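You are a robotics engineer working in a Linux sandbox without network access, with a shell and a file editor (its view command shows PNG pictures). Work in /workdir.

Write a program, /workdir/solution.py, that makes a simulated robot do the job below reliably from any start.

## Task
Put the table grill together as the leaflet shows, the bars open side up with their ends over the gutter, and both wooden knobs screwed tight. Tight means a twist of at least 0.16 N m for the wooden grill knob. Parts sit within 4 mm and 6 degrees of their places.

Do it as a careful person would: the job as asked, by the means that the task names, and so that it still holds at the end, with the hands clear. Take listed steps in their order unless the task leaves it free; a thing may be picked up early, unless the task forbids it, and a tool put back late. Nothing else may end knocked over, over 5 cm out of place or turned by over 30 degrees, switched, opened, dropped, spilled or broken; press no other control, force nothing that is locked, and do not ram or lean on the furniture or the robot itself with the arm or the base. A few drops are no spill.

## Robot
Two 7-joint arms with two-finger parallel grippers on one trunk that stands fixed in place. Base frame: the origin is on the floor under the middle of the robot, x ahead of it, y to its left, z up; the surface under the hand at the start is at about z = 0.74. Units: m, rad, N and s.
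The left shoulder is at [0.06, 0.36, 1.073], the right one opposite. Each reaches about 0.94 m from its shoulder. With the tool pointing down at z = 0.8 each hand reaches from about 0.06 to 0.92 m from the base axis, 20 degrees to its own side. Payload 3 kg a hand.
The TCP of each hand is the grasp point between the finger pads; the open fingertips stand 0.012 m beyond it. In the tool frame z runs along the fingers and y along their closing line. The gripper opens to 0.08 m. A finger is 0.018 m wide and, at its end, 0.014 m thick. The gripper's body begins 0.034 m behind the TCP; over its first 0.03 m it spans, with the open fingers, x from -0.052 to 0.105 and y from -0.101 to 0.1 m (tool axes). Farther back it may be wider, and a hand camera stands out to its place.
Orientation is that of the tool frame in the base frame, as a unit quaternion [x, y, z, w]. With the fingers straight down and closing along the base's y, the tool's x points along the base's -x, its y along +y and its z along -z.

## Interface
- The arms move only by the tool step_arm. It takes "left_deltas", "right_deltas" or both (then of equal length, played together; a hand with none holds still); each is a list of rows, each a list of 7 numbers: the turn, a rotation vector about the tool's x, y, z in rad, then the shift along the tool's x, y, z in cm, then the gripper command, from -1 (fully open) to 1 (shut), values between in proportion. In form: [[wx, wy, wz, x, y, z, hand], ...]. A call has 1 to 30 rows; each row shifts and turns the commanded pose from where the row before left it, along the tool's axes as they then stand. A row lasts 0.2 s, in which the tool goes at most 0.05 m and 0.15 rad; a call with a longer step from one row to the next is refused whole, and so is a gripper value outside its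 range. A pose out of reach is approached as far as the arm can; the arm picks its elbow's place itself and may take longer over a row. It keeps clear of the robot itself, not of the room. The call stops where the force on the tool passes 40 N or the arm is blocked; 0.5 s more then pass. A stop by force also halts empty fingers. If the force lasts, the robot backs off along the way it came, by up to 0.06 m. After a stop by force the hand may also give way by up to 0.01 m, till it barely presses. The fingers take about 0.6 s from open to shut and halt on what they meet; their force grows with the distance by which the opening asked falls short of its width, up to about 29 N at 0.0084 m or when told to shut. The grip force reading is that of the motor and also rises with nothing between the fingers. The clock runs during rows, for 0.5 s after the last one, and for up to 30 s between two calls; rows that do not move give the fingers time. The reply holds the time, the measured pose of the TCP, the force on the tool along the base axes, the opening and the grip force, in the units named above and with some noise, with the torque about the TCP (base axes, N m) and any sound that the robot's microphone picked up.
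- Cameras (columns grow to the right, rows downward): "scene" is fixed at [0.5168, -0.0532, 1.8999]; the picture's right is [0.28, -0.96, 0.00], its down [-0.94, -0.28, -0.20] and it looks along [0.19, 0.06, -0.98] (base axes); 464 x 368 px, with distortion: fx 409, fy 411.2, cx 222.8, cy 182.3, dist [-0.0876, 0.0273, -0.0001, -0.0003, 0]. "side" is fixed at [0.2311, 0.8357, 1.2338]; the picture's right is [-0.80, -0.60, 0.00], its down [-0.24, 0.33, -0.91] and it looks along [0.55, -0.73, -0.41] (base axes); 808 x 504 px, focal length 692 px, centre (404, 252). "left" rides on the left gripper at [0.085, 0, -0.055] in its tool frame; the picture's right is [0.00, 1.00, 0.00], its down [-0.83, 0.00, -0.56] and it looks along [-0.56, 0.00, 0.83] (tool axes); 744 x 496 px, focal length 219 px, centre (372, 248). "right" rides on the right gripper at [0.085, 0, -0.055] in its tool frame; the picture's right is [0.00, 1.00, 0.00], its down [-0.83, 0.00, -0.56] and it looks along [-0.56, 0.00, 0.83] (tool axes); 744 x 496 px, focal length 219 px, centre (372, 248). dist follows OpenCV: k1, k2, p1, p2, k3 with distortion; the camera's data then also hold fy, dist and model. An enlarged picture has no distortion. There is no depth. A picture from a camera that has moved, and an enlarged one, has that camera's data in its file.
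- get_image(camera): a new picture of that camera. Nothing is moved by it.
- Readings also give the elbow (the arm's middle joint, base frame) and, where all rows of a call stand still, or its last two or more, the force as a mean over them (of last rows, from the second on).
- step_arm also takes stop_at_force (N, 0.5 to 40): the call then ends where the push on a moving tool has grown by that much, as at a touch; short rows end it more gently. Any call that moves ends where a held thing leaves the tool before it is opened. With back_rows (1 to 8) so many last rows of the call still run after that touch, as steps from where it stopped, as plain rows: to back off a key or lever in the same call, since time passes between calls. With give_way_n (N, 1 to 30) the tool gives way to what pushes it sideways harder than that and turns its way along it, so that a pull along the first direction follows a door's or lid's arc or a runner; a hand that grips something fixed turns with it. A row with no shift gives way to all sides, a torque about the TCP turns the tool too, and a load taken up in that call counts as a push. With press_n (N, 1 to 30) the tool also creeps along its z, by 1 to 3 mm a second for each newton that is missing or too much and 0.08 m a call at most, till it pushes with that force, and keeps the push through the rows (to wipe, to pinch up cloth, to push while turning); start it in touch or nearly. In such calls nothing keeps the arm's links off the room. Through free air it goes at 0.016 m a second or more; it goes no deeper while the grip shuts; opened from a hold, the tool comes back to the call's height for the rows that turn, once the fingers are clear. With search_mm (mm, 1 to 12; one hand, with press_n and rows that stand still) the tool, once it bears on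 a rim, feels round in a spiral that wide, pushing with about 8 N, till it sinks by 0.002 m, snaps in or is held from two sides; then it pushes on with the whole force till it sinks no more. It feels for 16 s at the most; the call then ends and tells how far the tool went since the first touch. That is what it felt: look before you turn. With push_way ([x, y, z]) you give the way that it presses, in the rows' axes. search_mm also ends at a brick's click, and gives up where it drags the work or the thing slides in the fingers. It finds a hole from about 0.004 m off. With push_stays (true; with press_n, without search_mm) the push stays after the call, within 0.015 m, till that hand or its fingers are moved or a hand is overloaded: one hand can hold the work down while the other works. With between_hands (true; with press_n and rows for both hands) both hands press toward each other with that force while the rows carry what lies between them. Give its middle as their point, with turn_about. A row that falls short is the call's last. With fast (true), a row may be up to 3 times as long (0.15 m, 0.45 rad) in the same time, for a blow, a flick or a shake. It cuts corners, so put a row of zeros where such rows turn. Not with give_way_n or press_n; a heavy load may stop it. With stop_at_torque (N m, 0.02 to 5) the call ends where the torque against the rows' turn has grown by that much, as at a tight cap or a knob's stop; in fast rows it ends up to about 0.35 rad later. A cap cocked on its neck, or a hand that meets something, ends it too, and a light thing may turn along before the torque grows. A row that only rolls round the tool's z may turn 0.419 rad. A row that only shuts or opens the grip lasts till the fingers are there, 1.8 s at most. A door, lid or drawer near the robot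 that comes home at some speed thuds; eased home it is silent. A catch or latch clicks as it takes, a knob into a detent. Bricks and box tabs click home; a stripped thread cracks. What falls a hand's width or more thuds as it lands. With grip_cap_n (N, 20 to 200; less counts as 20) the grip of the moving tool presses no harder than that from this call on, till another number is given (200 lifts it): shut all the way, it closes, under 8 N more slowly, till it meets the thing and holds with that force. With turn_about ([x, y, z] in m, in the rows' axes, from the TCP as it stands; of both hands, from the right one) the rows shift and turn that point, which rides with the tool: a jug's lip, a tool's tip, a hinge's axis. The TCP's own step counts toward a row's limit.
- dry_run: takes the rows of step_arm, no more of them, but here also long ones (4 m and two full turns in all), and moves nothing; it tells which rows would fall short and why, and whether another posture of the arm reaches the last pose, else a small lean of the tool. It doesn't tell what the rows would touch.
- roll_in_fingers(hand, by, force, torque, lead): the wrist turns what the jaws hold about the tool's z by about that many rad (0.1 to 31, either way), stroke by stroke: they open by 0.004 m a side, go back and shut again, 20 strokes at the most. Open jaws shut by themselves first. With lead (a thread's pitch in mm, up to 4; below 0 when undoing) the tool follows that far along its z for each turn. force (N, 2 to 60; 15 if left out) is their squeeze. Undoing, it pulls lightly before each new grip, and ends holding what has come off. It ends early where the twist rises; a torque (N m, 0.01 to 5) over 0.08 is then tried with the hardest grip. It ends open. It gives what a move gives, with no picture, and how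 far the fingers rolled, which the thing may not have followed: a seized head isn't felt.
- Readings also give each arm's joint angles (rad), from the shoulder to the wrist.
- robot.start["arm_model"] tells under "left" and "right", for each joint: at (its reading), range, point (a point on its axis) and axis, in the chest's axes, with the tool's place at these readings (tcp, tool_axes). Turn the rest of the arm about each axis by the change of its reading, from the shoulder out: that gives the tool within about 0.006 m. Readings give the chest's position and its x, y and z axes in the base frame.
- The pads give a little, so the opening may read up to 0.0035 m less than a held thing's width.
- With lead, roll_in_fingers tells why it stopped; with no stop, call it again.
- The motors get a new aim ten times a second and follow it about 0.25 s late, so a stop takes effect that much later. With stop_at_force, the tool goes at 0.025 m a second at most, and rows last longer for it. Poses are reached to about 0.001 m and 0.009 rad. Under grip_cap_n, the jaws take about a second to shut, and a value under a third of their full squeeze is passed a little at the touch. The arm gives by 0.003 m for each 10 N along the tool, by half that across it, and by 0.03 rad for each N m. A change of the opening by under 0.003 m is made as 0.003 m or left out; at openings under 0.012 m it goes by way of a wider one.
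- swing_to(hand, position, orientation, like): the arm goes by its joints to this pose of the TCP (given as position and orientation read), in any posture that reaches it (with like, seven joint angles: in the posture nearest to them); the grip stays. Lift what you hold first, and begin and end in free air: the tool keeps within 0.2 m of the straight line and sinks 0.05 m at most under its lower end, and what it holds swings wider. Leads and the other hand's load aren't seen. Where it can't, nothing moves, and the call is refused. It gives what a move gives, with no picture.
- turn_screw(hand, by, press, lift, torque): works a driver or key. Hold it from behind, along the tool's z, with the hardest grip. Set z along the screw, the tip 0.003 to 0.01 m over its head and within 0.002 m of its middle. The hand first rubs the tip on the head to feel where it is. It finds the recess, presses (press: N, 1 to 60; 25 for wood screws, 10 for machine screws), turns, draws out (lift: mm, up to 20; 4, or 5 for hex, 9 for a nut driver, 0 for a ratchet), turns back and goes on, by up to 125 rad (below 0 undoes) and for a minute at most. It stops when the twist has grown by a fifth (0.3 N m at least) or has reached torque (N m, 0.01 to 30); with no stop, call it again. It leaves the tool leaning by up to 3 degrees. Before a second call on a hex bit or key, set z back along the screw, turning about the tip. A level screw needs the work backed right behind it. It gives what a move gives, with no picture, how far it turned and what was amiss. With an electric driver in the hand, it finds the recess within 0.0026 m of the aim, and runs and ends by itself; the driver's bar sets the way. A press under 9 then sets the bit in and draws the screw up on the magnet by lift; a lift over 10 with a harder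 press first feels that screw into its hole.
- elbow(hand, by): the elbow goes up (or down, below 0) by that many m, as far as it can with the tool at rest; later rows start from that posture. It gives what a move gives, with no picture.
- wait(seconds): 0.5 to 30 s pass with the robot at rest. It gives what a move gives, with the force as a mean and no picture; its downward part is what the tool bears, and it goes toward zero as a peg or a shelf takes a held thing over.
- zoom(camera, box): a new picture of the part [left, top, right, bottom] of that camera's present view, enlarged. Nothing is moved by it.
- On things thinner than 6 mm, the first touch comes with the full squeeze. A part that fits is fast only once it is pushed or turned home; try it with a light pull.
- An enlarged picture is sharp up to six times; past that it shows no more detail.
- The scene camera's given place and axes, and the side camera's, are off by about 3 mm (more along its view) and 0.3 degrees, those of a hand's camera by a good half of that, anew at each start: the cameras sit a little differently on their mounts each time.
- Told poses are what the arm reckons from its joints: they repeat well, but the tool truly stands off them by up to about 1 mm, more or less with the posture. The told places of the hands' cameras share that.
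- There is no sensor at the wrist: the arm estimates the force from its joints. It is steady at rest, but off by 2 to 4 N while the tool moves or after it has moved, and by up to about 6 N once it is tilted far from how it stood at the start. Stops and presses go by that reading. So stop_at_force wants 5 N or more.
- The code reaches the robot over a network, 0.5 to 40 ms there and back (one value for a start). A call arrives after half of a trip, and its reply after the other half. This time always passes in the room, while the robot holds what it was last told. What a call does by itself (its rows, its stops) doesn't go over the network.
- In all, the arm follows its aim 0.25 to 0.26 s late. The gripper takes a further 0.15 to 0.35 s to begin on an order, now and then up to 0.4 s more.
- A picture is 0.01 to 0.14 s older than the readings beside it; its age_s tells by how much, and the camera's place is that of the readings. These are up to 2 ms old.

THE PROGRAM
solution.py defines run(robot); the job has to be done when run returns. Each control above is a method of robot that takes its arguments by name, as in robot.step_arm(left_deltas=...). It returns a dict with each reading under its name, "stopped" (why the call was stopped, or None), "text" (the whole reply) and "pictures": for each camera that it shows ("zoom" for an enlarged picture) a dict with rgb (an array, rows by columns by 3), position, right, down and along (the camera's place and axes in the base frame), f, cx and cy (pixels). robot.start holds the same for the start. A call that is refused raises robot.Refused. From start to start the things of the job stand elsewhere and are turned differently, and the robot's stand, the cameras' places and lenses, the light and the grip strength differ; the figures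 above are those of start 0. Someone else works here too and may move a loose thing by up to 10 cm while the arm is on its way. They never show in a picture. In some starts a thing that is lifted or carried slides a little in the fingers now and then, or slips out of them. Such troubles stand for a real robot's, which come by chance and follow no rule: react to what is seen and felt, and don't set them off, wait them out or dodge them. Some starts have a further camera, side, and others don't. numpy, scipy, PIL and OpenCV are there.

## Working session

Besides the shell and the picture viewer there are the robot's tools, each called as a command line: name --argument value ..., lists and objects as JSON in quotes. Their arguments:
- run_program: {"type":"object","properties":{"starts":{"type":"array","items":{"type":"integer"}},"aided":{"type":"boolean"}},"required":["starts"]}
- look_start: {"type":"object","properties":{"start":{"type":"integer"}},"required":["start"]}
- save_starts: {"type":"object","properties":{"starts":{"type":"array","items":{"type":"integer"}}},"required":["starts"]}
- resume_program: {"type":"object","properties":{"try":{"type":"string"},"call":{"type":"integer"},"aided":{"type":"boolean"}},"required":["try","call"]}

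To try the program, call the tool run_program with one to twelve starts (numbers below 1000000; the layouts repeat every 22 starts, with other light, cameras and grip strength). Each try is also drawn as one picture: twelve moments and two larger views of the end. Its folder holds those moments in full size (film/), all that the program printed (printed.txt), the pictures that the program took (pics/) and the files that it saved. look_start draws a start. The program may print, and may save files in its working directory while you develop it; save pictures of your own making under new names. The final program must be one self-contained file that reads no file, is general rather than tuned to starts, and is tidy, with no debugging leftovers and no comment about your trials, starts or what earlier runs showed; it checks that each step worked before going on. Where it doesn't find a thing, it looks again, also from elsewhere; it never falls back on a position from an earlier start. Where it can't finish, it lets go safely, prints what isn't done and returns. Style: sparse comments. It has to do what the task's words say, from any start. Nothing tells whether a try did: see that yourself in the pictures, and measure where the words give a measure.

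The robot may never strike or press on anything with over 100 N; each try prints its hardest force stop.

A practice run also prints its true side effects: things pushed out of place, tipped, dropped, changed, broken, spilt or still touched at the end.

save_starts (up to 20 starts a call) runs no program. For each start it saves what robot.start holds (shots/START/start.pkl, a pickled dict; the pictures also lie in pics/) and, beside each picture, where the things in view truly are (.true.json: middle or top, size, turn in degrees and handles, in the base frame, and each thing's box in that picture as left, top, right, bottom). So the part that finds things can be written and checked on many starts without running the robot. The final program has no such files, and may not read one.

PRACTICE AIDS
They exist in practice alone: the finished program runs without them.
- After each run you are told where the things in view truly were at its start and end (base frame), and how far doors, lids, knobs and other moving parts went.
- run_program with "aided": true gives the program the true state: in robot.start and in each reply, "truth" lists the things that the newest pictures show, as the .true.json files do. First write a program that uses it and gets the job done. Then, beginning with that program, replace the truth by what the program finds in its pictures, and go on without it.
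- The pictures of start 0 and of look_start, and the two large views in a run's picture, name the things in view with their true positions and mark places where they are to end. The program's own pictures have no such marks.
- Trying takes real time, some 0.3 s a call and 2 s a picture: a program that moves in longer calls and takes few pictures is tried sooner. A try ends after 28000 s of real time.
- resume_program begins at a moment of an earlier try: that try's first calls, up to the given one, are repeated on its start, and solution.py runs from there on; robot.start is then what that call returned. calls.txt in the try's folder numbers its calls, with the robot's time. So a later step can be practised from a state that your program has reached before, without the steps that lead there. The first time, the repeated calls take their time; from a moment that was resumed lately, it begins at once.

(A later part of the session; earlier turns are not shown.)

```bash
cd /workdir; cat src/00_head.py src/05_dev.py src/10_shapes.py
```

```text
"""Assembles the table grill. Lengths are in mm, angles in degrees, poses are 4 x 4 matrices."""
import collections
import copy
import functools
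import itertools

import cv2
import numpy as np
from numpy.lib.stride_tricks import sliding_window_view
from scipy.spatial import ConvexHull
from scipy.spatial.transform import Rotation

cv2.setNumThreads(1)
RANDOM = np.random.default_rng(0)
norm = np.linalg.norm
inv = np.linalg.inv
UP = np.array([0., 0., 1.])
TABLE, TABLE_BACK = 740, 945
SWING_HEIGHT = TABLE + 270
TIGHT, PITCH = .16, 1.25


# ---------------------------------------------------------------- poses

def pose(place=(0, 0, 0), axes=np.eye(3)):
    T = np.eye(4)
    T[:3, :3], T[:3, 3] = axes, place
    return T


def shift(x=0, y=0, z=0):
    return pose((x, y, z))


def raised(T, height):
    return shift(z=height) @ T


def turn(axis, degrees):
    i, j = {'x': (1, 2), 'y': (2, 0), 'z': (0, 1)}[axis]
    c, s = np.cos(np.radians(degrees)), np.sin(np.radians(degrees))
    T = np.eye(4)
    T[i, i], T[i, j], T[j, i], T[j, j] = c, -s, s, c
    return T


def apply(T, points):
    return points @ T[:3, :3].T + T[:3, 3]


def nudged(T, step):
    """T shifted and turned (in rad) about its own origin, along the base axes."""
    return pose(T[:3, 3] + step[:3], Rotation.from_rotvec(step[3:]).as_matrix() @ T[:3, :3])


def step_between(A, B):
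    return np.r_[B[:3, 3] - A[:3, 3], Rotation.from_matrix(B[:3, :3] @ A[:3, :3].T).as_rotvec()]


def gap(A, B):
    step = step_between(A, B)
    return norm(step[:3]), np.degrees(norm(step[3:]))


def heading(direction):
    return np.degrees(np.arctan2(direction[1], direction[0]))


def wrap(degrees):
    return (degrees + 180) % 360 - 180


def unit(v):
    return v / np.maximum(norm(v, axis=-1, keepdims=True), 1e-9)


def spread(shifts, turns, axes=np.eye(3)):
    """Square root of a pose covariance, from deviations along and about the given axes."""
    root = np.zeros((6, 6))
    root[:3, :3], root[3:, 3:] = axes * shifts, axes * np.radians(turns)
    return root


def grid(low, high, step, z):
    return box(np.arange(low[0], high[0] + 1, step), np.arange(low[1], high[1] + 1, step), [z])


import time, pickle
np.set_printoptions(precision=1, suppress=True, linewidth=200)
class Dev:
    torques = []; truth = None; count = 0; guesses = []; t0 = time.process_time(); w0 = time.time(); quiet = False; now = 0; calls = 0
    def log(self, *a):
        if not self.quiet:
            print('[%d %.0fs]' % (self.calls, self.now), *map(self.fmt, a), file=open('log.txt', 'a'))
    def fmt(self, x):
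        if isinstance(x, (float, np.floating)) or isinstance(x, np.ndarray) and x.ndim == 0: return '%.2f' % x
        if isinstance(x, (list, tuple)): return '(' + ' '.join(map(self.fmt, x)) + ')'
        return str(x)
    def called(self, rig, control, arguments, reply):
        self.calls += 1
        self.now = reply.get('time_s', self.now)
        if reply.get('truth'):
            self.truth = reply['truth']
        extra = [l for l in reply['text'].split('\n') if l.strip() and not l.startswith(('left', 'right', 'chest', 'time', 'truth', 'stops so far'))]
        if control not in ('zoom', 'dry_run') and (extra or reply.get('stopped')):
            self.log('   !', control, (reply.get('stopped') or '').split(';')[0], '|', ' / '.join(e for e in extra if not e.startswith('stopped'))[:400])
    stress = 0; dropped = set()
    def drop(self, job, arm):
        key = len(job.undone)
        if key not in self.dropped and np.random.rand() < self.stress:
            self.dropped.add(key)
            job.rig.move({arm: [raised(arm.T, np.random.uniform(0, 15))]}, 15)
            job.rig.grip({arm: max(arm.width + 4, 12)}); job.rig.grip({arm: 0})
            raise Trouble('DROP ' + arm.load.kind.name)
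    late = 0
    def drop_late(self, job, arm, goal):
        key = len(job.undone)
        if key not in self.dropped and arm.load.kind is not KNOB and np.random.rand() < self.late:
            self.dropped.add(key)
            s = np.random.uniform(.2, 1)
            path = arm.line(job.aloft(arm, arm.T), job.aloft(arm, goal))
            job.travel(arm, path[int(s * (len(path) - 1))])
            job.rig.grip({arm: max(arm.width + 4, 12)}); job.rig.grip({arm: 0})
            raise Trouble('DROP %s at %s' % (arm.load.kind.name, arm.load.place))
    def guess(self, g):
        self.guesses.append(g)
    def true_things(self):
        KN = {'body': BODY, 'brick': BRICK, 'bearer': BEARER, 'gutter': GUTTER, 'bar': BAR, 'knob': KNOB}
        out = []
        for t in self.truth or []:
            k = KN.get(t['name'].split()[-1])
            if not k: continue
            c = np.array(t['centre']) * 1000; y = t['yaw']
            if k is BODY: T = shift(c[0], c[1], 740) @ turn('z', y) @ shift(y=17.5)
            elif k is KNOB: T = shift(*c) @ (turn('z', y + 180) @ turn('y', 90 - t['tilt']) if t['tilt'] > 45 else turn('y', -90))
            else: T = shift(*c) @ turn('z', y + (90 if k in (BAR, BRICK) else 0))
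            out.append(Thing(k, T))
        return out
    def err(self, t):
        c = [u for u in self.true_things() if u.kind is t.kind]
        if not c: return ''
        u = min(c, key=lambda u: norm(u.place - t.place)); d = t.T[:3, 0] @ u.T[:3, 0]
        return 'err%s %.0f' % (t.place - u.place, np.degrees(np.arccos(np.clip(d if t.kind in (BODY, KNOB) else abs(d), -1, 1))))
    def off(self, t):
        c = [norm(u.place - t.place) for u in self.true_things() if u.kind is t.kind]
        return bool(c) and min(c) > 4
    def say(self, t):
        return '%s %s yaw %.1f pitch %.1f roll %.1f m %.2f %s' % (t.kind.name, t.place, heading(t.T[:3, 0]), np.degrees(np.arcsin(t.T[2, 0])), np.degrees(np.arctan2(t.T[2, 1], t.T[2, 2])), t.match, self.err(t))
    def draw(self, view, things, others=()):
        im = (255 * (view.rgb[..., ::-1] / 255.) ** .65).astype(np.uint8).copy()
        for k, t in enumerate(things):
            idx = view.visible(t, list(others) + list(things), most=1200)
            for a, b in view.project(apply(t.T, t.solid.points[idx])):
                cv2.circle(im, (int(a * 16), int(b * 16)), 12, [(0, 255, 0), (255, 255, 0), (0, 255, 255), (255, 0, 255)][k % 4], -1, cv2.LINE_AA, 4)
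        return im
    def show(self, tag, views, things, others=()):
        if self.quiet: return
        t = time.process_time()
        ims = [self.draw(v, things, others) for v in views]
        ims = [cv2.resize(i, None, fx=496 / i.shape[0], fy=496 / i.shape[0]) for i in ims]
        name = '%03d_%s' % (self.calls, tag)
        cv2.imwrite('d' + name + '.jpg', np.hstack(ims), [1, 85])
        pickle.dump(dict(views=[dict(png=cv2.imencode('.png', v.rgb)[1], T=v.T, focal=v.focal, centre=v.centre, doubt=v.doubt, cam=v.camera.name, white=v.camera.white,
                                     hands=[(('arm',) if s is FOREARM else s.key, T) for s, T in v.hands]) for v in views],
                         things=[(t.kind.name, t.T) for t in things], others=[(t.kind.name, t.T) for t in others if t not in things], truth=self.truth), open('d' + name + '.pkl', 'wb'))
DEV = Dev()


# ---------------------------------------------------------------- shapes

def box(x, y, z):
    return np.array(list(itertools.product(x, y, z)), float)


def prism(axis, span, outline):
    return np.array([np.insert(np.array(p, float), axis, s) for s in span for p in outline])


def lathe(profile, x=0, y=0, sides=16):
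    angles = np.arange(sides) * 2 * np.pi / sides
    return np.array([[x + r * np.cos(a), y + r * np.sin(a), z] for r, z in profile for a in angles])


class Solid:
    """A union of convex pieces, with points sampled along its edges."""

    def __init__(self, pieces, step=4, crease=0.9):
        self.corners = np.vstack(pieces)
        self.radius = norm(self.corners, axis=1).max()
        self.low, self.high = self.corners.min(0), self.corners.max(0)
        self.hull = ConvexHull(self.corners).equations
        planes, edges, facets = [], [], []
        for piece in pieces:
            hull = ConvexHull(piece)
            faces = hull.equations
            planes.append(faces[np.unique(faces.round(4), axis=0, return_index=True)[1]])
            facets += zip(piece[hull.simplices], faces[:, :3])
            for face, k in itertools.product(range(len(faces)), range(3)):
                other = hull.neighbors[face, k]
                if other > face and faces[face, :3] @ faces[other, :3] < 0.9999:
                    a, b = piece[np.delete(hull.simplices[face], k)]
                    count = int(np.ceil(norm(b - a) / step))
                    edges += [[a + (b - a) * (i + .5) / count, unit(b - a), faces[face, :3], faces[other, :3]]
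                              for i in range(count)]
        self.planes = np.vstack(planes).astype(np.float32)
        self.first = np.cumsum([0] + [len(p) for p in planes[:-1]])
        points, tangents, left, right = np.array(edges).transpose(1, 0, 2)
        smooth = (left * right).sum(1) > crease
        # An edge that is buried, or lies flat in the union's surface, is no edge.
        covered = sum(self.distance(points + .25 * (np.cos(a) * left + np.sin(a) * np.cross(tangents, left))) < 0
                      for a in (np.arange(24) + .5) * np.pi / 12)
        keep = ((covered != 12) | smooth) & (covered < 24)
        self.points, self.tangents, self.left, self.right, self.smooth = (
            a[keep] for a in (points, tangents, left, right, smooth))
        self.glances = {}
        triangles, normals = (np.array(a) for a in zip(*facets))
        area = norm(np.cross(triangles[:, 1] - triangles[:, 0], triangles[:, 2] - triangles[:, 0]), axis=1)
        chosen = RANDOM.choice(len(area), 1000, p=area / area.sum())
        spots = np.einsum('ij,ijk->ik', RANDOM.dirichlet((1.5, 1.5, 1.5), len(chosen)), triangles[chosen])
        outside = self.distance(spots + .2 * normals[chosen]) > 0
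        self.spots, self.normals = spots[outside], normals[chosen][outside]

    def distance(self, points):
        heights = points.astype(np.float32) @ self.planes[:, :3].T + self.planes[:, 3]
        return np.maximum.reduceat(heights, self.first, axis=1).min(1)

    def nearest(self, points, most):
        points = points[((points > self.low - most) & (points < self.high + most)).all(1)]
        return min(most, self.distance(points).min()) if len(points) else most

    def hides(self, eye, points, margin=-0.15):
        start = self.planes[:, :3] @ eye.astype(np.float32) + self.planes[:, 3] - np.float32(margin)
        rate = (points - eye).astype(np.float32) @ self.planes[:, :3].T
        cross = -start / np.where(rate == 0, np.float32(1e-9), rate)
        enter = np.maximum.reduceat(np.where(rate < 0, cross, 0), self.first, axis=1)
        leave = np.minimum.reduceat(np.where(rate >= 0, cross, 1), self.first, axis=1)
        return (np.maximum(enter, 0) < np.minimum(leave, 1)).any(1)

    def outline(self, eye, stride=1):
        sight = eye - self.points
        left, right = (sight * self.left).sum(1) > 0, (sight * self.right).sum(1) > 0
        index = np.flatnonzero(np.where(self.smooth, left != right, left | right))[::stride]
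        return index[~self.hides(eye, self.points[index])]

    def top(self, T, count):
        """Points on the faces that look upward in the pose T."""
        return self.spots[self.normals @ T[2, :3] > .6][:count]

    def glance(self, eye, count):
        """A few edge points seen from roughly that side, as many across the long axis as along it."""
        key = tuple(np.round(unit(eye) * 7).astype(int))
        if key not in self.glances:
            self.glances[key] = self.outline(unit(np.array(key, float)) * 700, 1 + len(self.points) // 900)
        index = self.glances[key]
        lengthwise = abs(self.tangents[index, 0]) > .95
        groups = [g for g in (index[lengthwise], index[~lengthwise]) if len(g)]
        return np.concatenate([g[np.linspace(0, len(g) - 1, count // len(groups)).astype(int)] for g in groups])


STUD_U, STUD_TOP, EAR_TOP = 173, 78, 62


def body_pieces():
    """Origin on the table under the middle of the box, x along it, the gutter's brackets toward -y."""
    pieces = [box((-143, 143), (-88, 88), (16, 20))]
    for side in (-1, 1):
        half = [box((140, 143), (-88, 88), (20, 82)),
                box((143, 192), (-20, 20), (59, EAR_TOP)),
                lathe([(4, EAR_TOP), (4, STUD_TOP - 1), (3, STUD_TOP)], STUD_U),
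                box((100, 137), (-123, -88), (42, 46)),
                box((134, 137), (-121, -88), (46, 59)),
                prism(0, (100, 137), [(-119, 46), (-123, 46), (-123, 59), (-122, 59), (-119, 52)])]
        for edge, floor in ((-1, 56), (1, 62)):
            half.append(lathe([(11, 0), (11, 16)], 128, 73 * edge))
            half.append(box((129, 140), (72 * edge - 6.5, 72 * edge + 6.5), (floor - 5.5, floor)))
            for cheek in (-1, 1):
                profile = [(2.5, floor), (6.5, floor), (6.5, 82), (5, 82), (2.5, 75)]
                half.append(prism(0, (129, 140), [(72 * edge + cheek * v, z) for v, z in profile]))
        for pocket, cheek in itertools.product((31.5, 94.5), (-1, 1)):
            profile = [(24, 20), (29, 20), (29, 27), (26, 27)]
            half.append(prism(1, (-45, 45), [(pocket + cheek * u, z) for u, z in profile]))
        pieces += [piece * (side, 1, 1) for piece in half]
        pieces.append(box((-140, 140), (85 * side, 88 * side), (20, 70)))
        profile = [(56.8, 20), (61.3, 20), (61.3, 27), (58.7, 27)]
        pieces.append(prism(0, (-125, 125), [(side * v, z) for v, z in profile]))
    return pieces


def bearer_pieces():
    notches = (np.arange(6) - 2.5) * 42
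    starts = [[(-139, -15), (-139, 15)]] + [[(x, -15), (x, 5), (x + 12.8, 15)] for x in notches]
    ends = [[(x, -15), (x, 5), (x - 12.8, 15)] for x in notches] + [[(139, -15), (139, 15)]]
    return [prism(1, (-2, 2), a + b) for a, b in zip(starts, ends)]


def gutter_pieces():
    outer, inner = ([(-y, z) for y, z in half[::-1]] + half
                    for half in ([(12.5, -11), (14.5, -9), (14.5, 11)], [(12.1, -10), (13.5, -8.6), (13.5, 11)]))
    return ([prism(0, (-132, 132), outer[k:k + 2] + inner[k:k + 2]) for k in range(5)]
            + [prism(0, (129 * side, 132 * side), inner) for side in (-1, 1)])


def bar_pieces():
    flank = [(0, -8.65), (12, .95), (10.5, 1.6), (0, -6.15)]
    wall = [(12, .95), (10.5, 1.6), (10.5, 8.65), (12, 8.65)]
    return [prism(0, (-98, 98), [(side * y, z) for y, z in part]) for side in (-1, 1) for part in (flank, wall)]


def knob_pieces():
    """The axis is x, from the bored neck to the head."""
    profiles = ([(12, -26), (12, -8)], [(12, -8), (16, -.5), (16, 21.5), (11, 26)], [(4.5, -26.3), (4.5, -26)])
    return [lathe(profile, sides=24)[:, [2, 0, 1]] for profile in profiles]


@functools.lru_cache(None)
def hand_solid(opening, camera=True):
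    pieces = [prism(1, (-101, 101), [(-20, -34), (20, -34), (31, -55), (31, -105), (-31, -105), (-31, -55)]),
              box((-52, -30), (-17, 17), (-90, -38)),
              lathe([(46, -105), (46, -260)], sides=8)]
    if camera:
        pieces.append(prism(1, (-16, 16), [(72, -52), (95, -43), (114, -68), (96, -90), (72, -90)]))
        pieces.append(box((30, 80), (-10, 10), (-100, -70)))
    for side in (-1, 1):
        face = opening / 2
        pieces.append(box((-9, 9), (face * side, (face + 14) * side), (-7, 12)))
        flare = [(3, -7), (15, -7), (27, -25), (27, -34), (10, -34)]
        pieces.append(prism(0, (-10, 10), [((face + y) * side, z) for y, z in flare]))
    solid = Solid(pieces, step=7); solid.key = (opening, camera); return solid  # DEV
    return Solid(pieces, step=7)


@functools.lru_cache(None)
def jaw_space(opening):
    return Solid([box((-9, 9), (-opening / 2, opening / 2), (-7, 12))], step=7)


FOREARM = Solid([lathe([(60, -60), (60, 430)], sides=8)], step=40)


class FingerPads:
    """The edges of the open finger pads that the hand's own camera sees."""
    radius = 55

    def __init__(self):
        x, root, tip = 8.74, -6.23, 8.82
        lines = [((x, 41, tip), (x, 53, tip)), ((x, 49.43, -5), (x, 49.43, 8)), ((x, 54.24, -3), (x, 54.24, 8)),
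                 ((x, 41, root), (x, 48, root)), ((-x, 41, root), (-x, 48, root)), ((8, 48.47, root), (-8, 48.47, root))]
        lines += [((s * 8, 40, root), (s * 4, 40, root)) for s in (-1, 1)]
        lines += [((s * x, 40, -6), (s * x, 40, -1)) for s in (-1, 1)]
        lines = np.array(lines)
        lines = np.r_[lines, lines * (1, -1, 1)]
        self.points = np.vstack([np.linspace(a, b, 8) for a, b in lines])
        self.tangents = np.repeat(unit(lines[:, 1] - lines[:, 0]), 8, axis=0)
        self.solid = self

    def outline(self, eye, stride=1):
        return np.arange(len(self.points))


class Kind:
    """twins: turns that leave it the same; rests: ways it can lie, the usual first; tint: see likeness();
    merit: how well a picture has to match for the thing to be taken as there."""

    def __init__(self, name, solid, count, twins, rests, tint, merit):
        self.name, self.solid, self.count, self.twins, self.tint, self.merit = name, solid, count, twins, tint, merit
        self.rests = [shift(z=-apply(R, solid.corners)[:, 2].min()) @ R for R in rests]


LEVEL = np.eye(4)
END_FOR_END = [LEVEL, turn('z', 180)]
TABLE_TINT, STEEL_TINT = (0, 0, .035), (.09, -.01, .05)
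BODY = Kind('body', Solid(body_pieces(), 6), 1, [LEVEL], [LEVEL], (.065, .045, .05), .3)
BRICK = Kind('brick', Solid([box((-55, 55), (-22.5, 22.5), (-12.5, 12.5))], 3), 4,
             END_FOR_END + [turn('x', 180), turn('y', 180)], [LEVEL, turn('x', 90)], (.56, -.28, .09), .5)
BEARER = Kind('bearer', Solid(bearer_pieces(), 3), 2, END_FOR_END, [LEVEL, turn('x', 90)], (.11, -.03, .06), .5)
GUTTER = Kind('gutter', Solid(gutter_pieces(), 3), 1, END_FOR_END,
              [LEVEL, turn('x', 90), turn('x', 180)], STEEL_TINT, .4)
BAR = Kind('bar', Solid(bar_pieces(), 3), 6, END_FOR_END, [turn('x', a) for a in (0, 60, 100, 180)], STEEL_TINT, .48)
KNOB = Kind('knob', Solid(knob_pieces(), 2.5, crease=.6), 2, [turn('x', a) for a in range(0, 360, 15)],
            [LEVEL, turn('y', -90), turn('y', 90)], (.41, -.3, .075), .46)
PARTS, STEEL = [BRICK, BEARER, GUTTER, BAR, KNOB], [BEARER, GUTTER, BAR]
OUTLINE = BODY.solid.points[::20]
```

```bash
cd /workdir; cat src/20_vision.py
```

```text
# ---------------------------------------------------------------- pictures and model fitting

def thin_edges(image):
    """Strength (0 to 1) and direction (in eighths of a half turn) of an image's edges."""
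    gx, gy = (cv2.Sobel(image, cv2.CV_32F, *order, scale=1 / 8) for order in ((1, 0), (0, 1)))
    xx, yy, xy = (np.einsum('ijk,ijk->ij', a, b) for a, b in ((gx, gx), (gy, gy), (gx, gy)))
    # What is left of the gradient after blurring is shade, not an edge.
    sx, sy = cv2.GaussianBlur(gx, (0, 0), 3), cv2.GaussianBlur(gy, (0, 0), 3)
    size = np.sqrt(xx + yy)
    sharp = size - .8 * np.sqrt(np.einsum('ijk,ijk->ij', sx, sx) + np.einsum('ijk,ijk->ij', sy, sy))
    angle = np.arctan2(cv2.GaussianBlur(2 * xy, (0, 0), 1), cv2.GaussianBlur(xx - yy, (0, 0), 1)) / 2
    rows, columns = np.indices(size.shape, np.float32)
    du, dv = np.cos(angle), np.sin(angle)
    ridge = ((size >= cv2.remap(size, columns + du, rows + dv, cv2.INTER_LINEAR))
             & (size > cv2.remap(size, columns - du, rows - dv, cv2.INTER_LINEAR)))
    return ridge * edge_strength(sharp, grain(size)), (angle * np.float32(8 / np.pi) + 4) % 8


def grain(gradient):
    sample = gradient[::3, ::3]
    return float(np.percentile(sample[sample > 0], 25)) if sample.any() else 1.


def edge_strength(gradient, noise):
    above = np.maximum(gradient - 1.2 * noise, 0)
    return above / (above + noise + 1.5)


def chroma(rgb):
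    logs = np.log(rgb.astype(np.float32) + 4)
    return logs[..., ::2] - logs[..., 1:2]


def likeness(colours, tint):
    """A tint is the chroma relative to the table's, and how far that may be off."""
    return np.exp(-((colours - np.float32(tint[:2])) ** 2).sum(-1) / np.float32(2 * tint[2] ** 2))


def edge_maps(edges, blur, shrink=1):
    """For eight directions, how much nearer to an edge each pixel is than its surroundings are."""
    strength, direction = edges
    maps = []
    for k in range(8):
        lines = strength * np.clip(1.6 - abs((direction - k + 4) % 8 - 4), 0, 1)
        lines = cv2.resize(lines, None, fx=1 / shrink, fy=1 / shrink, interpolation=cv2.INTER_AREA)
        near = np.minimum(cv2.GaussianBlur(lines, (0, 0), blur / shrink) * (2.5 * blur), 1)
        width = int(10 * blur / shrink) | 1
        maps.append((120 * (near - .7 * cv2.blur(near, (width, width)))).astype(np.int8))
    return np.array(maps)


def direction_bins(tangents):
    return np.round(np.arctan2(tangents[..., 1], tangents[..., 0]) * 8 / np.pi).astype(int) % 8


class Thing:
    def __init__(self, kind, T):
        self.kind, self.solid, self.T = kind, kind.solid, T
        self.match, self.merit, self.origin = 0, 0, T

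    @property
    def place(self):
        return self.T[:3, 3]

    @property
    def lean(self):
        """By what angle it has tipped from its usual way of lying."""
        upright = max((self.T @ twin)[2, 2] for twin in self.kind.twins)
        return np.degrees(np.arccos(min(1, upright))) * (self.kind is not KNOB)

    def freedom(self, doubt):
        """That doubt about its pose, less what no picture can tell: a knob's roll."""
        axis = np.r_[0, 0, 0, self.T[:3, 0]] * (self.kind is KNOB)
        return doubt - np.outer(axis, axis @ doubt)


class View:
    """An undistorted picture. Its camera T may be corrected by a fit, as far as doubt allows."""

    def __init__(self, rgb, T, focal, centre, doubt, camera, hands):
        self.rgb, self.T, self.focal, self.centre = rgb, T, focal, centre
        self.doubt, self.camera, self.hands = doubt, camera, hands
        image = cv2.GaussianBlur(np.sqrt(rgb.astype(np.float32) + 4) * 16, (0, 0), .8)
        self.image = cv2.transform(image, 1.8 * np.eye(3) - .8 / 3)
        self.size = np.array(rgb.shape[1::-1])
        self.noise = grain(norm(self.image[2:, 1:-1] - self.image[:-2, 1:-1], axis=2) / 2 ** .5)
        self.maps, self.correction = {}, np.zeros(6)

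    @property
    def eye(self):
        return self.T[:3, 3]

    def anchor(self):
        """Keeps the camera near where a fit has put it."""
        self.doubt, self.correction = self.doubt * .3, np.zeros(6)

    def project(self, points):
        local = (points - self.eye) @ self.T[:3, :3]
        return self.centre + self.focal * local[..., :2] / np.maximum(local[..., 2:], 1e-3)

    def depth(self, points):
        return (points - self.eye) @ self.T[:3, 2]

    def shows(self, points, others=()):
        pixels = self.project(points)
        seen = ((pixels > 5) & (pixels < self.size - 6)).all(1)
        blockers = [(solid, T, 1.5) for solid, T in self.hands] + [(o.solid, o.T, -.15) for o in others]
        for solid, T, margin in blockers:
            back = inv(T)
            eye, local = apply(back, self.eye), apply(back, points)
            sight = unit(local - eye)
            near = np.flatnonzero(seen & (norm(np.cross(sight, eye), axis=1) < solid.radius))
            if len(near):
                seen[near] = ~solid.hides(eye, local[near], margin)
        return seen

    def visible(self, thing, others, most=500):
        solid = thing.solid
        index = solid.outline(apply(inv(thing.T), self.eye), 1 + len(solid.points) // (3 * most))
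        return index[self.shows(apply(thing.T, solid.points[index]), [o for o in others if o is not thing])]

    def colours(self, points):
        pixels = np.clip(self.project(points).round().astype(int), 1, self.size - 2)
        return np.mean([self.rgb[pixels[:, 1] + i, pixels[:, 0] + j] for i, j in np.ndindex(2, 2)], axis=0)

    @property
    def edges(self):
        if not self.maps:
            self.maps['edges'] = thin_edges(self.image)
        return self.maps['edges']

    def edge_maps(self, level):
        if level not in self.maps:
            self.maps[level] = edge_maps(self.edges, 1.2 * 2 ** level, 2 ** level)
        return self.maps[level]

    def edges_near(self, points, tangents, reach):
        """Offsets and strengths of the edges that run beside the model's points, and the pixel normals."""
        pixels = self.project(points)
        along = self.project(points + .1 * tangents) - pixels
        length = norm(along, axis=1) * 10
        along = unit(along)
        normal = along[:, ::-1] * (-1, 1)
        offsets = np.arange(-reach - 2, reach + 3)
        profile = 0
        for slide in np.linspace(-1, 1, 5):
            spots = (pixels + along * np.minimum(3, 1.5 * length[:, None]) * slide)[:, None]
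            spots = (spots + offsets[:, None] * normal[:, None]).astype(np.float32)
            profile = profile + cv2.remap(self.image, spots, None, cv2.INTER_LINEAR, borderMode=cv2.BORDER_REPLICATE)
        change = (profile[:, 2:] - profile[:, :-2]) / 10
        slope = norm(change, axis=2)
        shade = norm(cv2.GaussianBlur(change, (13, 1), 3), axis=2)[:, 1:-1]
        before, here, after = slope[:, :-2], slope[:, 1:-1], slope[:, 2:]
        fine = np.clip(.5 * (before - after) / np.minimum(before - 2 * here + after, -1e-6), -.5, .5)
        strength = edge_strength(here - .8 * shade, .6 * self.noise) * ((here > before) & (here >= after))
        return offsets[2:-2] + fine, strength, normal

    def plan_view(self, low, size, step, height, image=None):
        """The picture as it falls on the level plane at that height; rows run along y."""
        axes = self.T[:3, :3].T
        corner = np.r_[low, height] - self.eye
        camera = np.array([[self.focal, 0, self.centre[0]], [0, self.focal, self.centre[1]], [0, 0, 1]])
        warp = camera @ np.c_[axes[:, :2] * step, axes @ corner]
        return cv2.warpPerspective(self.image if image is None else image, warp, tuple(map(int, size)),
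                                   flags=cv2.INTER_LINEAR | cv2.WARP_INVERSE_MAP)


def balance(tangents):
    """Weights under which the few edges across a part count nearly as much as its long ones."""
    lengthwise = abs(tangents[:, 0]) > .95
    share = lengthwise.mean()
    weights = np.where(lengthwise, 1 / (share + .1), 1 / (1.1 - share))
    return weights / weights.sum()


def grope(thing, views, doubt, others=(), tries=1500):
    """Annealed random search for the pose near the thing's present one that lies best on the edges."""
    solid, start, doubt, sights, counts = thing.solid, thing.T, thing.freedom(doubt), [], []
    for view in views:
        index = view.visible(thing, others)
        if len(index) > 8:
            counts.append(len(index))
            weights = np.cumsum(balance(solid.tangents[index]))
            index = index[np.searchsorted(weights, (np.arange(110) + .5) / 110)]
            sights.append((view, solid.points[index] @ start[:3, :3].T, solid.tangents[index] @ start[:3, :3].T))
    if not sights:
        return
    reach = norm(doubt[:3], axis=0).max() + .3 * solid.radius * norm(doubt[3:], axis=0).max()
    samples, width = RANDOM.normal(size=(tries, 6)) * 1.3, .45
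    while True:
        steps = samples @ doubt.T
        turns = Rotation.from_rotvec(steps[:, 3:]).as_matrix().transpose(0, 2, 1)
        score = -(samples ** 2).sum(1) * .35
        for (view, arms, tangents), count in zip(sights, counts):
            points = arms @ turns + (start[:3, 3] + steps[:, :3])[:, None]
            pixels = view.project(points)
            bins = direction_bins(view.project(points + .1 * tangents @ turns) - pixels)
            blur = .6 * width * reach * view.focal / view.depth(start[:3, 3])
            level = int(np.clip(np.round(np.log2(max(blur, 1) / 1.2)), 0, 3))
            maps = view.edge_maps(level)
            cells = np.clip((pixels + .5) / 2 ** level, 0, np.array(maps.shape[:0:-1]) - 1).astype(int)
            score += maps[bins, cells[..., 1], cells[..., 0]].mean(1) * count / sum(counts)
        best = samples[np.argsort(-score)[:40]]
        if width * reach < .4:
            break
        samples = np.r_[best, np.repeat(best, 12, 0) + RANDOM.normal(size=(480, 6)) * width]
        width *= .65
    thing.T = nudged(start, doubt @ best[0])


def fit(doubts, views, others=(), blurs=(2, 1.5, 1.1, .9, .8, .7)):
    """Pulls the things (keys of doubts) and the cameras onto the edges; sets each thing's match."""
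    blocks = list(doubts) + list(views)
    roots = [thing.freedom(doubt) for thing, doubt in doubts.items()] + [view.doubt for view in views]
    state = np.concatenate([np.zeros(6 * len(doubts))] + [view.correction for view in views])
    everything = list({*others, *doubts})
    for count, blur in enumerate(blurs):
        if count in (0, 3):
            seen = [(i, j, blocks[j].visible(thing, everything))
                    for i, thing in enumerate(doubts) for j in range(len(doubts), len(blocks))]
        normal, pull, hits = np.eye(len(state)), -state, [[] for _ in doubts]
        for i, j, index in seen:
            thing, view = blocks[i], blocks[j]
            if len(index) < 6:
                continue
            points, tangents = apply(thing.T, thing.solid.points[index]), thing.solid.tangents[index]
            depth = view.depth(points)
            width = (blur * np.hypot(1, .35 * view.focal / depth))[:, None]
            offsets, strength, across = view.edges_near(points, tangents @ thing.T[:3, :3].T, int(3 * width.mean()) + 4)
            votes = strength * np.exp(-(offsets / width) ** 2 / 2)
            total = votes.sum(1)
            error = (votes * offsets).sum(1) / np.maximum(total, 1e-9)
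            slant = (across * (view.project(points) - view.centre)).sum(1)
            slope = np.c_[across * view.focal, -slant] @ view.T[:3, :3].T / depth[:, None]
            J = np.c_[np.c_[slope, np.cross(points - thing.place, slope)] @ roots[i],
                      -np.c_[slope, np.cross(points - view.eye, slope)] @ roots[j]]
            weight = total / (total + .3) * (blur / width[:, 0] / 1.5) ** 2
            slots = np.r_[6 * i:6 * i + 6, 6 * j:6 * j + 6]
            normal[np.ix_(slots, slots)] += J.T @ (J * weight[:, None])
            pull[slots] += J.T @ (weight * error)
            chance = strength.mean(1) * 2.5 * width[:, 0]
            detail = np.ones_like(depth) if thing.kind is BODY else view.focal / depth
            hits[i].append(np.c_[np.minimum(total, 1) - .5 * np.minimum(chance, 1), abs(tangents[:, 0]) > .95, detail])
        step = 1.25 * np.linalg.solve(normal, pull)
        state += step
        for k, block in enumerate(blocks):
            block.T = nudged(block.T, roots[k] @ step[6 * k:6 * k + 6])
    for view, correction in zip(views, state.reshape(-1, 6)[len(doubts):]):
        view.correction = correction
    for thing, found in zip(doubts, hits):
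        value, lengthwise, detail = np.vstack(found or [(0, 0, 1)]).T
        shares = [(value * detail)[lengthwise == k].sum() / (detail[lengthwise == k].sum() + 2 * detail.mean())
                  for k in (0, 1)]
        thing.match = np.sqrt(np.prod(np.maximum(shares, 0)))


def settle(thing, views, others, doubt, reaches=(1.5,), enough=.55):
    """Fits the thing from where it is thought to be and, if that is poor, from what ever wider searches find."""
    others, best = [other for other in others if other is not thing], None
    for reach in (0, *reaches):
        guess, copies = Thing(thing.kind, thing.T), [copy.copy(view) for view in views]
        if reach:
            grope(guess, copies, doubt * reach, others, tries=int(500 * reach))
        fit({guess: doubt}, copies, others)
        if best is None or guess.match > best[0].match + (.04 if thing.kind is BODY else .015):
            best = guess, copies
        if reach and best[0].match > enough:
            break
    thing.T, thing.match = best[0].T, best[0].match
    for view, fitted in zip(views, best[1]):
        view.T, view.correction = fitted.T, fitted.correction


def explained(thing, views, others):
    """How much of the pictures' edges the thing accounts for, less what it would by chance."""
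    total = 0
    for view in views:
        index = view.visible(thing, others, 2000)
        ends = thing.solid.points[index, None] + thing.solid.tangents[index, None] * [[-1.5], [1.5]]
        drawn = np.zeros(view.size[::-1], np.uint8)
        cv2.polylines(drawn, (16 * view.project(apply(thing.T, ends))).astype(np.int32), False, 1, 2, shift=4)
        total += (view.edges[0][drawn > 0] - .08).sum() * view.depth(thing.place) / view.focal
    return total


def tinted(thing, views, others=()):
    """How well the thing's upper faces have its colour."""
    points = apply(thing.T, thing.solid.top(thing.T, 120)) + (0, 0, .3)
    colours = [chroma(view.colours(points[view.shows(points, {thing, *others})])) - view.camera.white for view in views]
    shares = [likeness(seen, thing.kind.tint) for seen in colours]
    return np.concatenate(shares).sum() / (sum(map(len, shares)) + 1)


def in_line(A, B, length):
    between = inv(A) @ B
    aligned = abs(between[0, 0]) > .98 if length > 50 else between[0, 0] > .9
    return aligned and between[2, 2] > .9 and abs(between[0, 3]) < length and norm(between[1:3, 3]) < 6


class Plan:
    """A view laid out on a level plane, in which resting things are sought at every place and heading."""

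    def __init__(self, view, low, high, height, step, rim=160):
        self.view, self.low, self.high, self.height, self.step = view, np.array(low), np.array(high), height, step
        self.origin = self.low - rim
        size = 2 * np.ceil((self.high + rim - self.origin) / step)
        image = view.plan_view(self.origin - step / 4, size, step / 2, height)
        self.maps = edge_maps(thin_edges(image), 1.5, 2)
        rgb = view.plan_view(self.origin - step / 4, size, step / 2, height, view.rgb)
        self.colours = chroma(cv2.resize(rgb, None, fx=.5, fy=.5, interpolation=cv2.INTER_AREA)) - view.camera.white

    def flatten(self, points):
        eye = self.view.eye
        return (eye + (points - eye) * (self.height - eye[2]) / (points[:, 2:] - eye[2]))[:, :2]

    def scan(self, kind, rest, floor, most, taken=(), tried=(), cell=260):
        """The likeliest poses of that kind lying in that way on a floor of that height."""
        solid, found = kind.solid, []
        free = np.ones(self.colours.shape[:2], np.uint8)
        for thing in taken:
            corners = box((-143, 143), (-88, 88), (20, 70)) if thing.kind is BODY else thing.solid.corners
            corners = (self.flatten(apply(thing.T, corners)) - self.origin) / self.step
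            cv2.fillConvexPoly(free, cv2.convexHull(corners.round().astype(np.int32)), 0)
        counts = np.ceil((self.high - self.low) / cell).astype(int)
        size = np.ceil((self.high - self.low) / counts / self.step).astype(int)
        tinted = (100 * likeness(self.colours, kind.tint) - 50).astype(np.int8)
        windows = sliding_window_view(np.r_[self.maps, tinted[None]] * free.astype(np.int8), size[::-1], (1, 2))
        upright = abs(rest[2, 0]) > .9
        mirrored = kind.twins is END_FOR_END and abs(rest[2, 1]) < .01 or kind is BRICK
        yaws = [0] if upright else np.arange(0, 180 if mirrored else 360, min(12, 90 * self.step / solid.radius))
        for corner in self.low + np.array(list(np.ndindex(*counts))) * size * self.step:
            middle = corner + size * self.step / 2
            best, best_yaw = np.zeros(size[::-1], np.int16), np.zeros(size[::-1], np.float32)
            for yaw in yaws:
                T = shift(*middle, floor) @ turn('z', yaw) @ rest
                index = solid.glance(apply(inv(T), self.view.eye), 64)
                points = apply(T, solid.points[index])
                flat = self.flatten(points)
                bins = direction_bins(self.flatten(points + solid.tangents[index] @ T[:3, :3].T) - flat)
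                top = self.flatten(apply(T, solid.top(T, 32)))
                flat, bins = np.r_[flat, top], np.r_[bins, np.full(len(top), 8)]
                cells = np.round((flat - middle + corner - self.origin) / self.step).astype(int)
                cells = np.clip(cells, 0, np.array(windows.shape[2:0:-1]) - 1)
                score = windows[bins, cells[:, 1], cells[:, 0]].sum(0, dtype=np.int16)
                best_yaw[score > best] = yaw
                np.maximum(best, score, out=best)
            near = corner[0] + np.arange(size[0]) * self.step < (TABLE_BACK if kind in STEEL else np.inf)
            rows, columns = np.nonzero((best == cv2.dilate(best, np.ones((5, 5)))) & (best > 0) & near)
            for k in np.argsort(-best[rows, columns])[:8 * (most + len(tried))]:
                row, column = rows[k], columns[k]
                place = corner + np.array([column, row]) * self.step
                # The template was made for the cell's middle; undo the parallax of being off it.
                rise = (floor + 1.5 * rest[2, 3] - self.height) * (kind is not BODY)
                place = place - (place - middle) * rise / (self.view.eye[2] - self.height)
                found.append((best[row, column] / 64 / 120, shift(*place, floor) @ turn('z', best_yaw[row, column]) @ rest))
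        poses = []
        for _, T in sorted(found, key=lambda pair: -pair[0]):
            if len(poses) < most and not any(in_line(T, other, solid.high[0]) for other in (*poses, *tried)):
                poses.append(T)
        return poses


def stitch(views):
    """One view from enlargements that were taken from the same place."""
    focal = min(view.focal for view in views)
    low = np.min([-v.centre * focal / v.focal for v in views], axis=0)
    high = np.max([(v.size - v.centre) * focal / v.focal for v in views], axis=0)
    size = tuple(map(int, high - low))
    total, weight = np.zeros(size[::-1] + (3,), np.float32), np.zeros(size[::-1], np.float32)
    for view in views:
        scale = focal / view.focal
        warp = np.c_[np.eye(2) * scale, -low - view.centre * scale]
        rows, columns = (np.minimum(np.arange(n), np.arange(n)[::-1]).astype(np.float32) for n in view.size[::-1])
        share = cv2.warpAffine(np.minimum.outer(rows, columns), warp, size)
        total += cv2.warpAffine(view.rgb, warp, size, flags=cv2.INTER_CUBIC) * share[..., None]
        weight += share
    rgb = (total / np.maximum(weight, 1e-3)[..., None] + .5).astype(np.uint8)
    return View(rgb, views[0].T, focal, -low, views[0].doubt, views[0].camera, views[0].hands)
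```

```bash
cd /workdir; ls runs/035_start138 | tail -30; tail -60 runs/035_start138/log.txt | cut -c1-220
```

```text
d528_pick.pkl
d539_held.jpg
d539_held.pkl
d612_survey.jpg
d612_survey.pkl
d619_pick.jpg
d619_pick.pkl
d629_held.jpg
d629_held.pkl
d653_held.jpg
d653_held.pkl
d678_held.jpg
d678_held.pkl
d752_survey.jpg
d752_survey.pkl
d803_survey.jpg
d803_survey.pkl
d858_survey.jpg
d858_survey.pkl
d913_survey.jpg
d913_survey.pkl
d958_survey.jpg
d958_survey.pkl
film
film.png
log.txt
pics
printed.txt
room.png
solution.py
[838 1332s]   weighed bearer [508.6  96.  800.1] yaw -89.8 pitch 0.7 roll 91.7 m 0.74 err[ 0.6  1.  -0.9] 1 0.86 -> bearer [508.6  96.1 799.7] yaw -89.9 pitch -0.1 roll 96.3 m 0.76 err[ 0.6  1.1 -1.3] 0 0.87
[840 1332s]   weighed bearer [504.5 100.2 766.1] yaw -90.8 pitch -8.2 roll 86.0 m 0.40 err[ -3.5   5.2 -34.9] 8 0.51 -> bearer [507.5  98.2 787. ] yaw -89.7 pitch -1.7 roll 73.2 m 0.73 err[ -0.5   3.2 -14. ] 2 0.73
[842 1332s]   weighed bearer [ 632.7 -652.6  755.2] yaw 90.1 pitch -2.6 roll -0.7 m 0.36 err[  93.7 -748.6  -55.8] 3 0.51 -> bearer [ 632.5 -611.   753.1] yaw 90.0 pitch -2.0 roll -0.3 m 0.27 err[  93.5 -707.   -57.9] 2 
[844 1332s]   weighed bearer [540.5  95.5 856.2] yaw 90.0 pitch -0.0 roll -2.5 m 0.19 err[ 1.5 -0.5 45.2] 0 0.34 -> bearer [538.7  91.4 844. ] yaw 90.1 pitch -0.6 roll -162.5 m 0.31 err[-0.3 -4.6 33. ] 1 0.41
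[846 1332s]   weighed bearer [ 749.3 -155.2  766.5] yaw -0.0 pitch 0.1 roll -2.4 m 0.08 err[ 210.3 -251.2  -44.5] 90 0.09 -> bearer [ 761.1 -150.1  748.7] yaw 0.1 pitch 0.2 roll 87.9 m 0.19 err[ 222.1 -246.1  -62.3] 90 0
[848 1332s]   weighed bearer [ 632.7 -654.1  753.6] yaw 90.1 pitch -0.8 roll -0.7 m 0.36 err[  93.7 -750.1  -57.4] 1 0.51 -> bearer [ 632.5 -610.9  753. ] yaw 90.0 pitch -3.1 roll -1.3 m 0.25 err[  93.5 -706.9  -58. ] 3 
[850 1332s]   weighed bearer [942.7 226.3 757.4] yaw 103.9 pitch -0.4 roll -21.9 m 0.32 err[403.7 130.3 -53.6] 14 0.47 -> bearer [942.5 220.2 756.3] yaw 104.0 pitch -0.0 roll -32.0 m 0.25 err[403.5 124.2 -54.7] 14 0.37
[852 1332s]   weighed bearer [509.5 498.3 749.1] yaw 90.0 pitch -0.1 roll 5.2 m 0.29 err[  1.5 403.3 -51.9] 0 0.40 -> bearer [509.6 499.  748.5] yaw 90.0 pitch -0.1 roll 5.5 m 0.19 err[  1.6 404.  -52.5] 0 0.27
[854 1332s]   weighed bearer [948.1 243.2 768. ] yaw 104.5 pitch 1.5 roll 79.7 m 0.26 err[409.1 147.2 -43. ] 15 0.41 -> bearer [954.9 246.7 761.1] yaw 103.9 pitch -0.2 roll 40.7 m 0.21 err[415.9 150.7 -49.9] 14 0.36
[856 1332s]   weighed bearer [919.7 213.3 834.9] yaw 102.9 pitch -3.4 roll -17.7 m 0.33 err[380.7 117.3  23.9] 13 0.48 -> bearer [929.9 172.3 837.6] yaw 102.7 pitch -4.0 roll -20.8 m 0.20 err[390.9  76.3  26.6] 13 0.35
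[858 1332s]   weighed bearer [ 630.6 -594.5  842.5] yaw 89.9 pitch 0.6 roll 8.7 m 0.29 err[  91.6 -690.5   31.5] 1 0.44 -> bearer [ 632.7 -596.4  848.2] yaw 90.0 pitch -1.4 roll -179.3 m 0.27 err[  93.7 -692.4   37.2] 1 
[858 1332s]   parts (4 1 1 6 2)
[858 1332s] == fill bearer [ 0. 72. 77.]
[858 1332s] shove inf inf None
[858 1332s] !!!!!!!! TROUBLE no bearer can be taken
[863 1424s]    swung left (0.46 0.26) [ -42.8  -51.3   19.3  170.7   51.7   62.  -101.3]
[865 1428s]    swung right (0.57 0.25) [ -42.9  -51.6   19.3  170.9   51.9   61.8 -101.4]
[878 1433s]    swung left (0.55 0.24) [ 2.6 36.   0.2 72.   0.7 84.2  2.7]
[882 1438s]    swung right (0.11 0.23) [ 1.4 35.7  0.6 72.4  0.2 83.9  2. ]
[891 1444s] survey body [612.   95.5 740.1] yaw 90.0 pitch -0.0 roll -0.0 m 0.39 err[0.5 0.5 0.1] 180
[891 1444s]   review brick [611.5  -0.3 772.1] yaw 0.0 pitch 0.6 roll -0.7 m 0.67 err[ 0.5 -0.3  0.1] 1 (1.53 0.87) 0.67
[891 1444s]   review brick [611.7 191.2 771.7] yaw -0.2 pitch 0.9 roll -0.1 m 0.70 err[ 0.7  0.2 -0.3] 1 (1.46 0.95) 0.68
[891 1444s]   review brick [611.3  62.6 771.9] yaw -0.1 pitch 0.6 roll -0.2 m 0.66 err[ 0.3 -0.4 -0.1] 1 (1.73 0.57) 0.66
[891 1444s]   review brick [610.9 126.7 772. ] yaw 0.1 pitch 0.5 roll -0.3 m 0.67 err[0.9 0.7 0. ] 1 (1.28 0.55) 0.66
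[893 1444s]   weighed bearer [508.6  96.3 799.9] yaw -89.8 pitch 0.7 roll 95.4 m 0.79 err[ 0.6  1.3 -1.1] 1 0.90 -> bearer [508.9  96.  804.6] yaw -89.7 pitch 1.6 roll 94.0 m 0.69 err[0.9 1.  3.6] 2 0.79
[895 1444s]   weighed bearer [ 632.4 -643.3  760.6] yaw 90.0 pitch -2.1 roll -0.2 m 0.39 err[  93.4 -739.3  -50.4] 2 0.54 -> bearer [ 634.3 -641.8  759.4] yaw 90.1 pitch -2.9 roll 6.0 m 0.26 err[  95.3 -737.8  -51.6] 3 0
[897 1444s]   weighed bearer [486.8  97.1 761.8] yaw 90.4 pitch -2.1 roll 6.9 m 0.33 err[-21.2   2.1 -39.2] 2 0.46 -> bearer [472.9 106.7 762.5] yaw 90.1 pitch -5.7 roll 91.3 m 0.20 err[-35.1  11.7 -38.5] 6 0.32
[899 1444s]   weighed bearer [540.6  95.2 855.5] yaw 90.1 pitch -0.5 roll -2.5 m 0.19 err[ 1.6 -0.8 44.5] 0 0.34 -> bearer [544.6  86.1 852.9] yaw 90.0 pitch 0.2 roll -164.0 m 0.31 err[ 5.6 -9.9 41.9] 0 0.38
[901 1444s]   weighed bearer [ 747.9 -155.8  766.5] yaw -0.1 pitch 0.3 roll -0.0 m 0.10 err[ 208.9 -251.8  -44.5] 90 0.10 -> bearer [ 739.6 -150.2  748.9] yaw 0.1 pitch 0.1 roll 82.5 m 0.20 err[ 200.6 -246.2  -62.1] 90 0
[903 1444s]   weighed bearer [509.5 510.2 748.2] yaw 90.1 pitch -0.6 roll 5.5 m 0.29 err[  1.5 415.2 -52.8] 1 0.41 -> bearer [508.9 508.7 735.6] yaw 90.3 pitch -1.3 roll -162.3 m 0.39 err[  0.9 413.7 -65.4] 1 0.44
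[905 1444s]   weighed bearer [952.  252.7 749.6] yaw 104.0 pitch 0.1 roll 77.8 m 0.26 err[413.  156.7 -61.4] 14 0.41 -> bearer [954.2 246.2 762.2] yaw 103.9 pitch -0.3 roll 34.7 m 0.22 err[415.2 150.2 -48.8] 14 0.37
[907 1444s]   weighed bearer [ 632.5 -609.2  758.4] yaw 90.0 pitch 0.1 roll -0.5 m 0.38 err[  93.5 -705.2  -52.6] 0 0.53 -> bearer [ 633.9 -614.2  752.6] yaw 90.0 pitch -0.0 roll -173.9 m 0.28 err[  94.9 -710.2  -58.4] 0
[909 1444s]   weighed bearer [943.2 223.1 758.3] yaw 103.8 pitch -0.3 roll -20.9 m 0.32 err[404.2 127.1 -52.7] 14 0.47 -> bearer [940.4 229.4 756.4] yaw 104.0 pitch -0.1 roll -31.9 m 0.26 err[401.4 133.4 -54.6] 14 0.37
[911 1444s]   weighed bearer [ 632.7 -578.6  832.3] yaw 90.1 pitch 14.4 roll -0.4 m 0.29 err[  93.7 -674.6   21.3] 14 0.44 -> bearer [ 633.4 -621.8  803.2] yaw 90.1 pitch 0.5 roll -3.9 m 0.28 err[  94.4 -717.8   -7.8] 0 
[913 1444s]   weighed bearer [922.3 211.7 828.8] yaw 104.9 pitch 2.8 roll -17.7 m 0.30 err[383.3 115.7  17.8] 15 0.44 -> bearer [925.  203.9 829.1] yaw 103.6 pitch -1.1 roll -21.2 m 0.20 err[386.  107.9  18.1] 14 0.35
[913 1444s]   parts (4 1 1 6 2)
[913 1444s] == fill bearer [ 0. 72. 77.]
[913 1444s] shove inf inf None
[913 1444s] !!!!!!!! TROUBLE no bearer can be taken
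[918 1555s]    swung right (0.32 0.33) [ -43.   -51.4   19.4  170.8   52.    61.8 -101.8]
[920 1560s]    swung left (0.17 0.35) [ -42.9  -51.7   19.5  171.    52.3   61.7 -101.8]
[933 1564s]    swung left (0.93 0.21) [ 3.3 32.8  0.8 77.2  0.4 81.8  4. ]
[937 1569s]    swung right (0.33 0.26) [ 1.9 32.8 -1.4 77.1  1.2 82.3  0.5]
[946 1575s] survey body [612.1  95.5 740. ] yaw 90.0 pitch -0.0 roll -0.0 m 0.38 err[0.6 0.5 0. ] 180
[946 1575s]   review brick [611.7  -0.4 771.8] yaw 0.0 pitch 0.6 roll -0.4 m 0.69 err[ 0.7 -0.4 -0.2] 1 (1.70 0.68) 0.68
[946 1575s]   review brick [611.9 191.2 771.6] yaw -0.3 pitch 1.0 roll 0.2 m 0.68 err[ 0.9  0.2 -0.4] 1 (1.49 1.06) 0.66
[946 1575s]   review brick [611.5  62.6 771.8] yaw -0.1 pitch 0.6 roll -0.1 m 0.65 err[ 0.5 -0.4 -0.2] 1 (1.72 0.57) 0.64
[946 1575s]   review brick [610.9 126.8 772. ] yaw -0.0 pitch 0.6 roll -0.2 m 0.68 err[ 0.9  0.8 -0. ] 1 (1.33 0.56) 0.68
[948 1575s]   weighed bearer [508.8  96.1 801.2] yaw -89.8 pitch 0.7 roll 94.3 m 0.72 err[0.8 1.1 0.2] 1 0.84 -> bearer [508.8  96.  800.5] yaw -90.0 pitch -0.1 roll 92.4 m 0.75 err[ 0.8  1.  -0.5] 0 0.87
[950 1575s]   weighed bearer [ 632.5 -613.4  753.8] yaw 90.1 pitch -1.8 roll -1.2 m 0.29 err[  93.5 -709.4  -57.2] 2 0.44 -> bearer [ 632.5 -613.   750.2] yaw 90.1 pitch 0.6 roll 179.2 m 0.34 err[  93.5 -709.   -60.8] 1 
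[952 1575s]   weighed bearer [540.6  95.4 855.8] yaw 90.2 pitch -0.4 roll -0.5 m 0.19 err[ 1.6 -0.6 44.8] 0 0.34 -> bearer [538.3  95.2 846.4] yaw 90.1 pitch -0.5 roll -159.6 m 0.39 err[-0.7 -0.8 35.4] 0 0.45
[954 1575s]   weighed bearer [ 747.5 -154.8  768.1] yaw -0.4 pitch 0.5 roll -3.7 m 0.08 err[ 208.5 -250.8  -42.9] 90 0.10 -> bearer [ 760.5 -149.9  749.9] yaw 0.1 pitch 0.3 roll 86.7 m 0.18 err[ 221.5 -245.9  -61.1] 90 0
[956 1575s]   weighed bearer [943.  226.  757.5] yaw 103.9 pitch -0.4 roll -22.0 m 0.31 err[404.  130.  -53.5] 14 0.46 -> bearer [952.1 241.5 739.3] yaw 104.0 pitch -0.1 roll 114.3 m 0.27 err[413.1 145.5 -71.7] 14 0.42
[958 1575s]   weighed bearer [930.6 175.4 831.3] yaw 104.5 pitch 1.5 roll -17.3 m 0.33 err[391.6  79.4  20.3] 15 0.48 -> bearer [930.3 173.7 829.1] yaw 104.4 pitch 1.2 roll -28.4 m 0.20 err[391.3  77.7  18.1] 14 0.31
[958 1575s]   parts (4 1 1 6 2)
[958 1575s] == fill bearer [ 0. 72. 77.]
[958 1575s] shove inf inf None
[958 1575s] !!!!!!!! TROUBLE no bearer can be taken
[963 1672s]    swung right (0.41 0.16) [ -42.8  -51.5   19.6  170.8   51.9   61.7 -101.5]
[965 1676s]    swung left (0.61 0.06) [ -42.9  -51.6   19.4  170.9   51.7   61.9 -101.5]
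```

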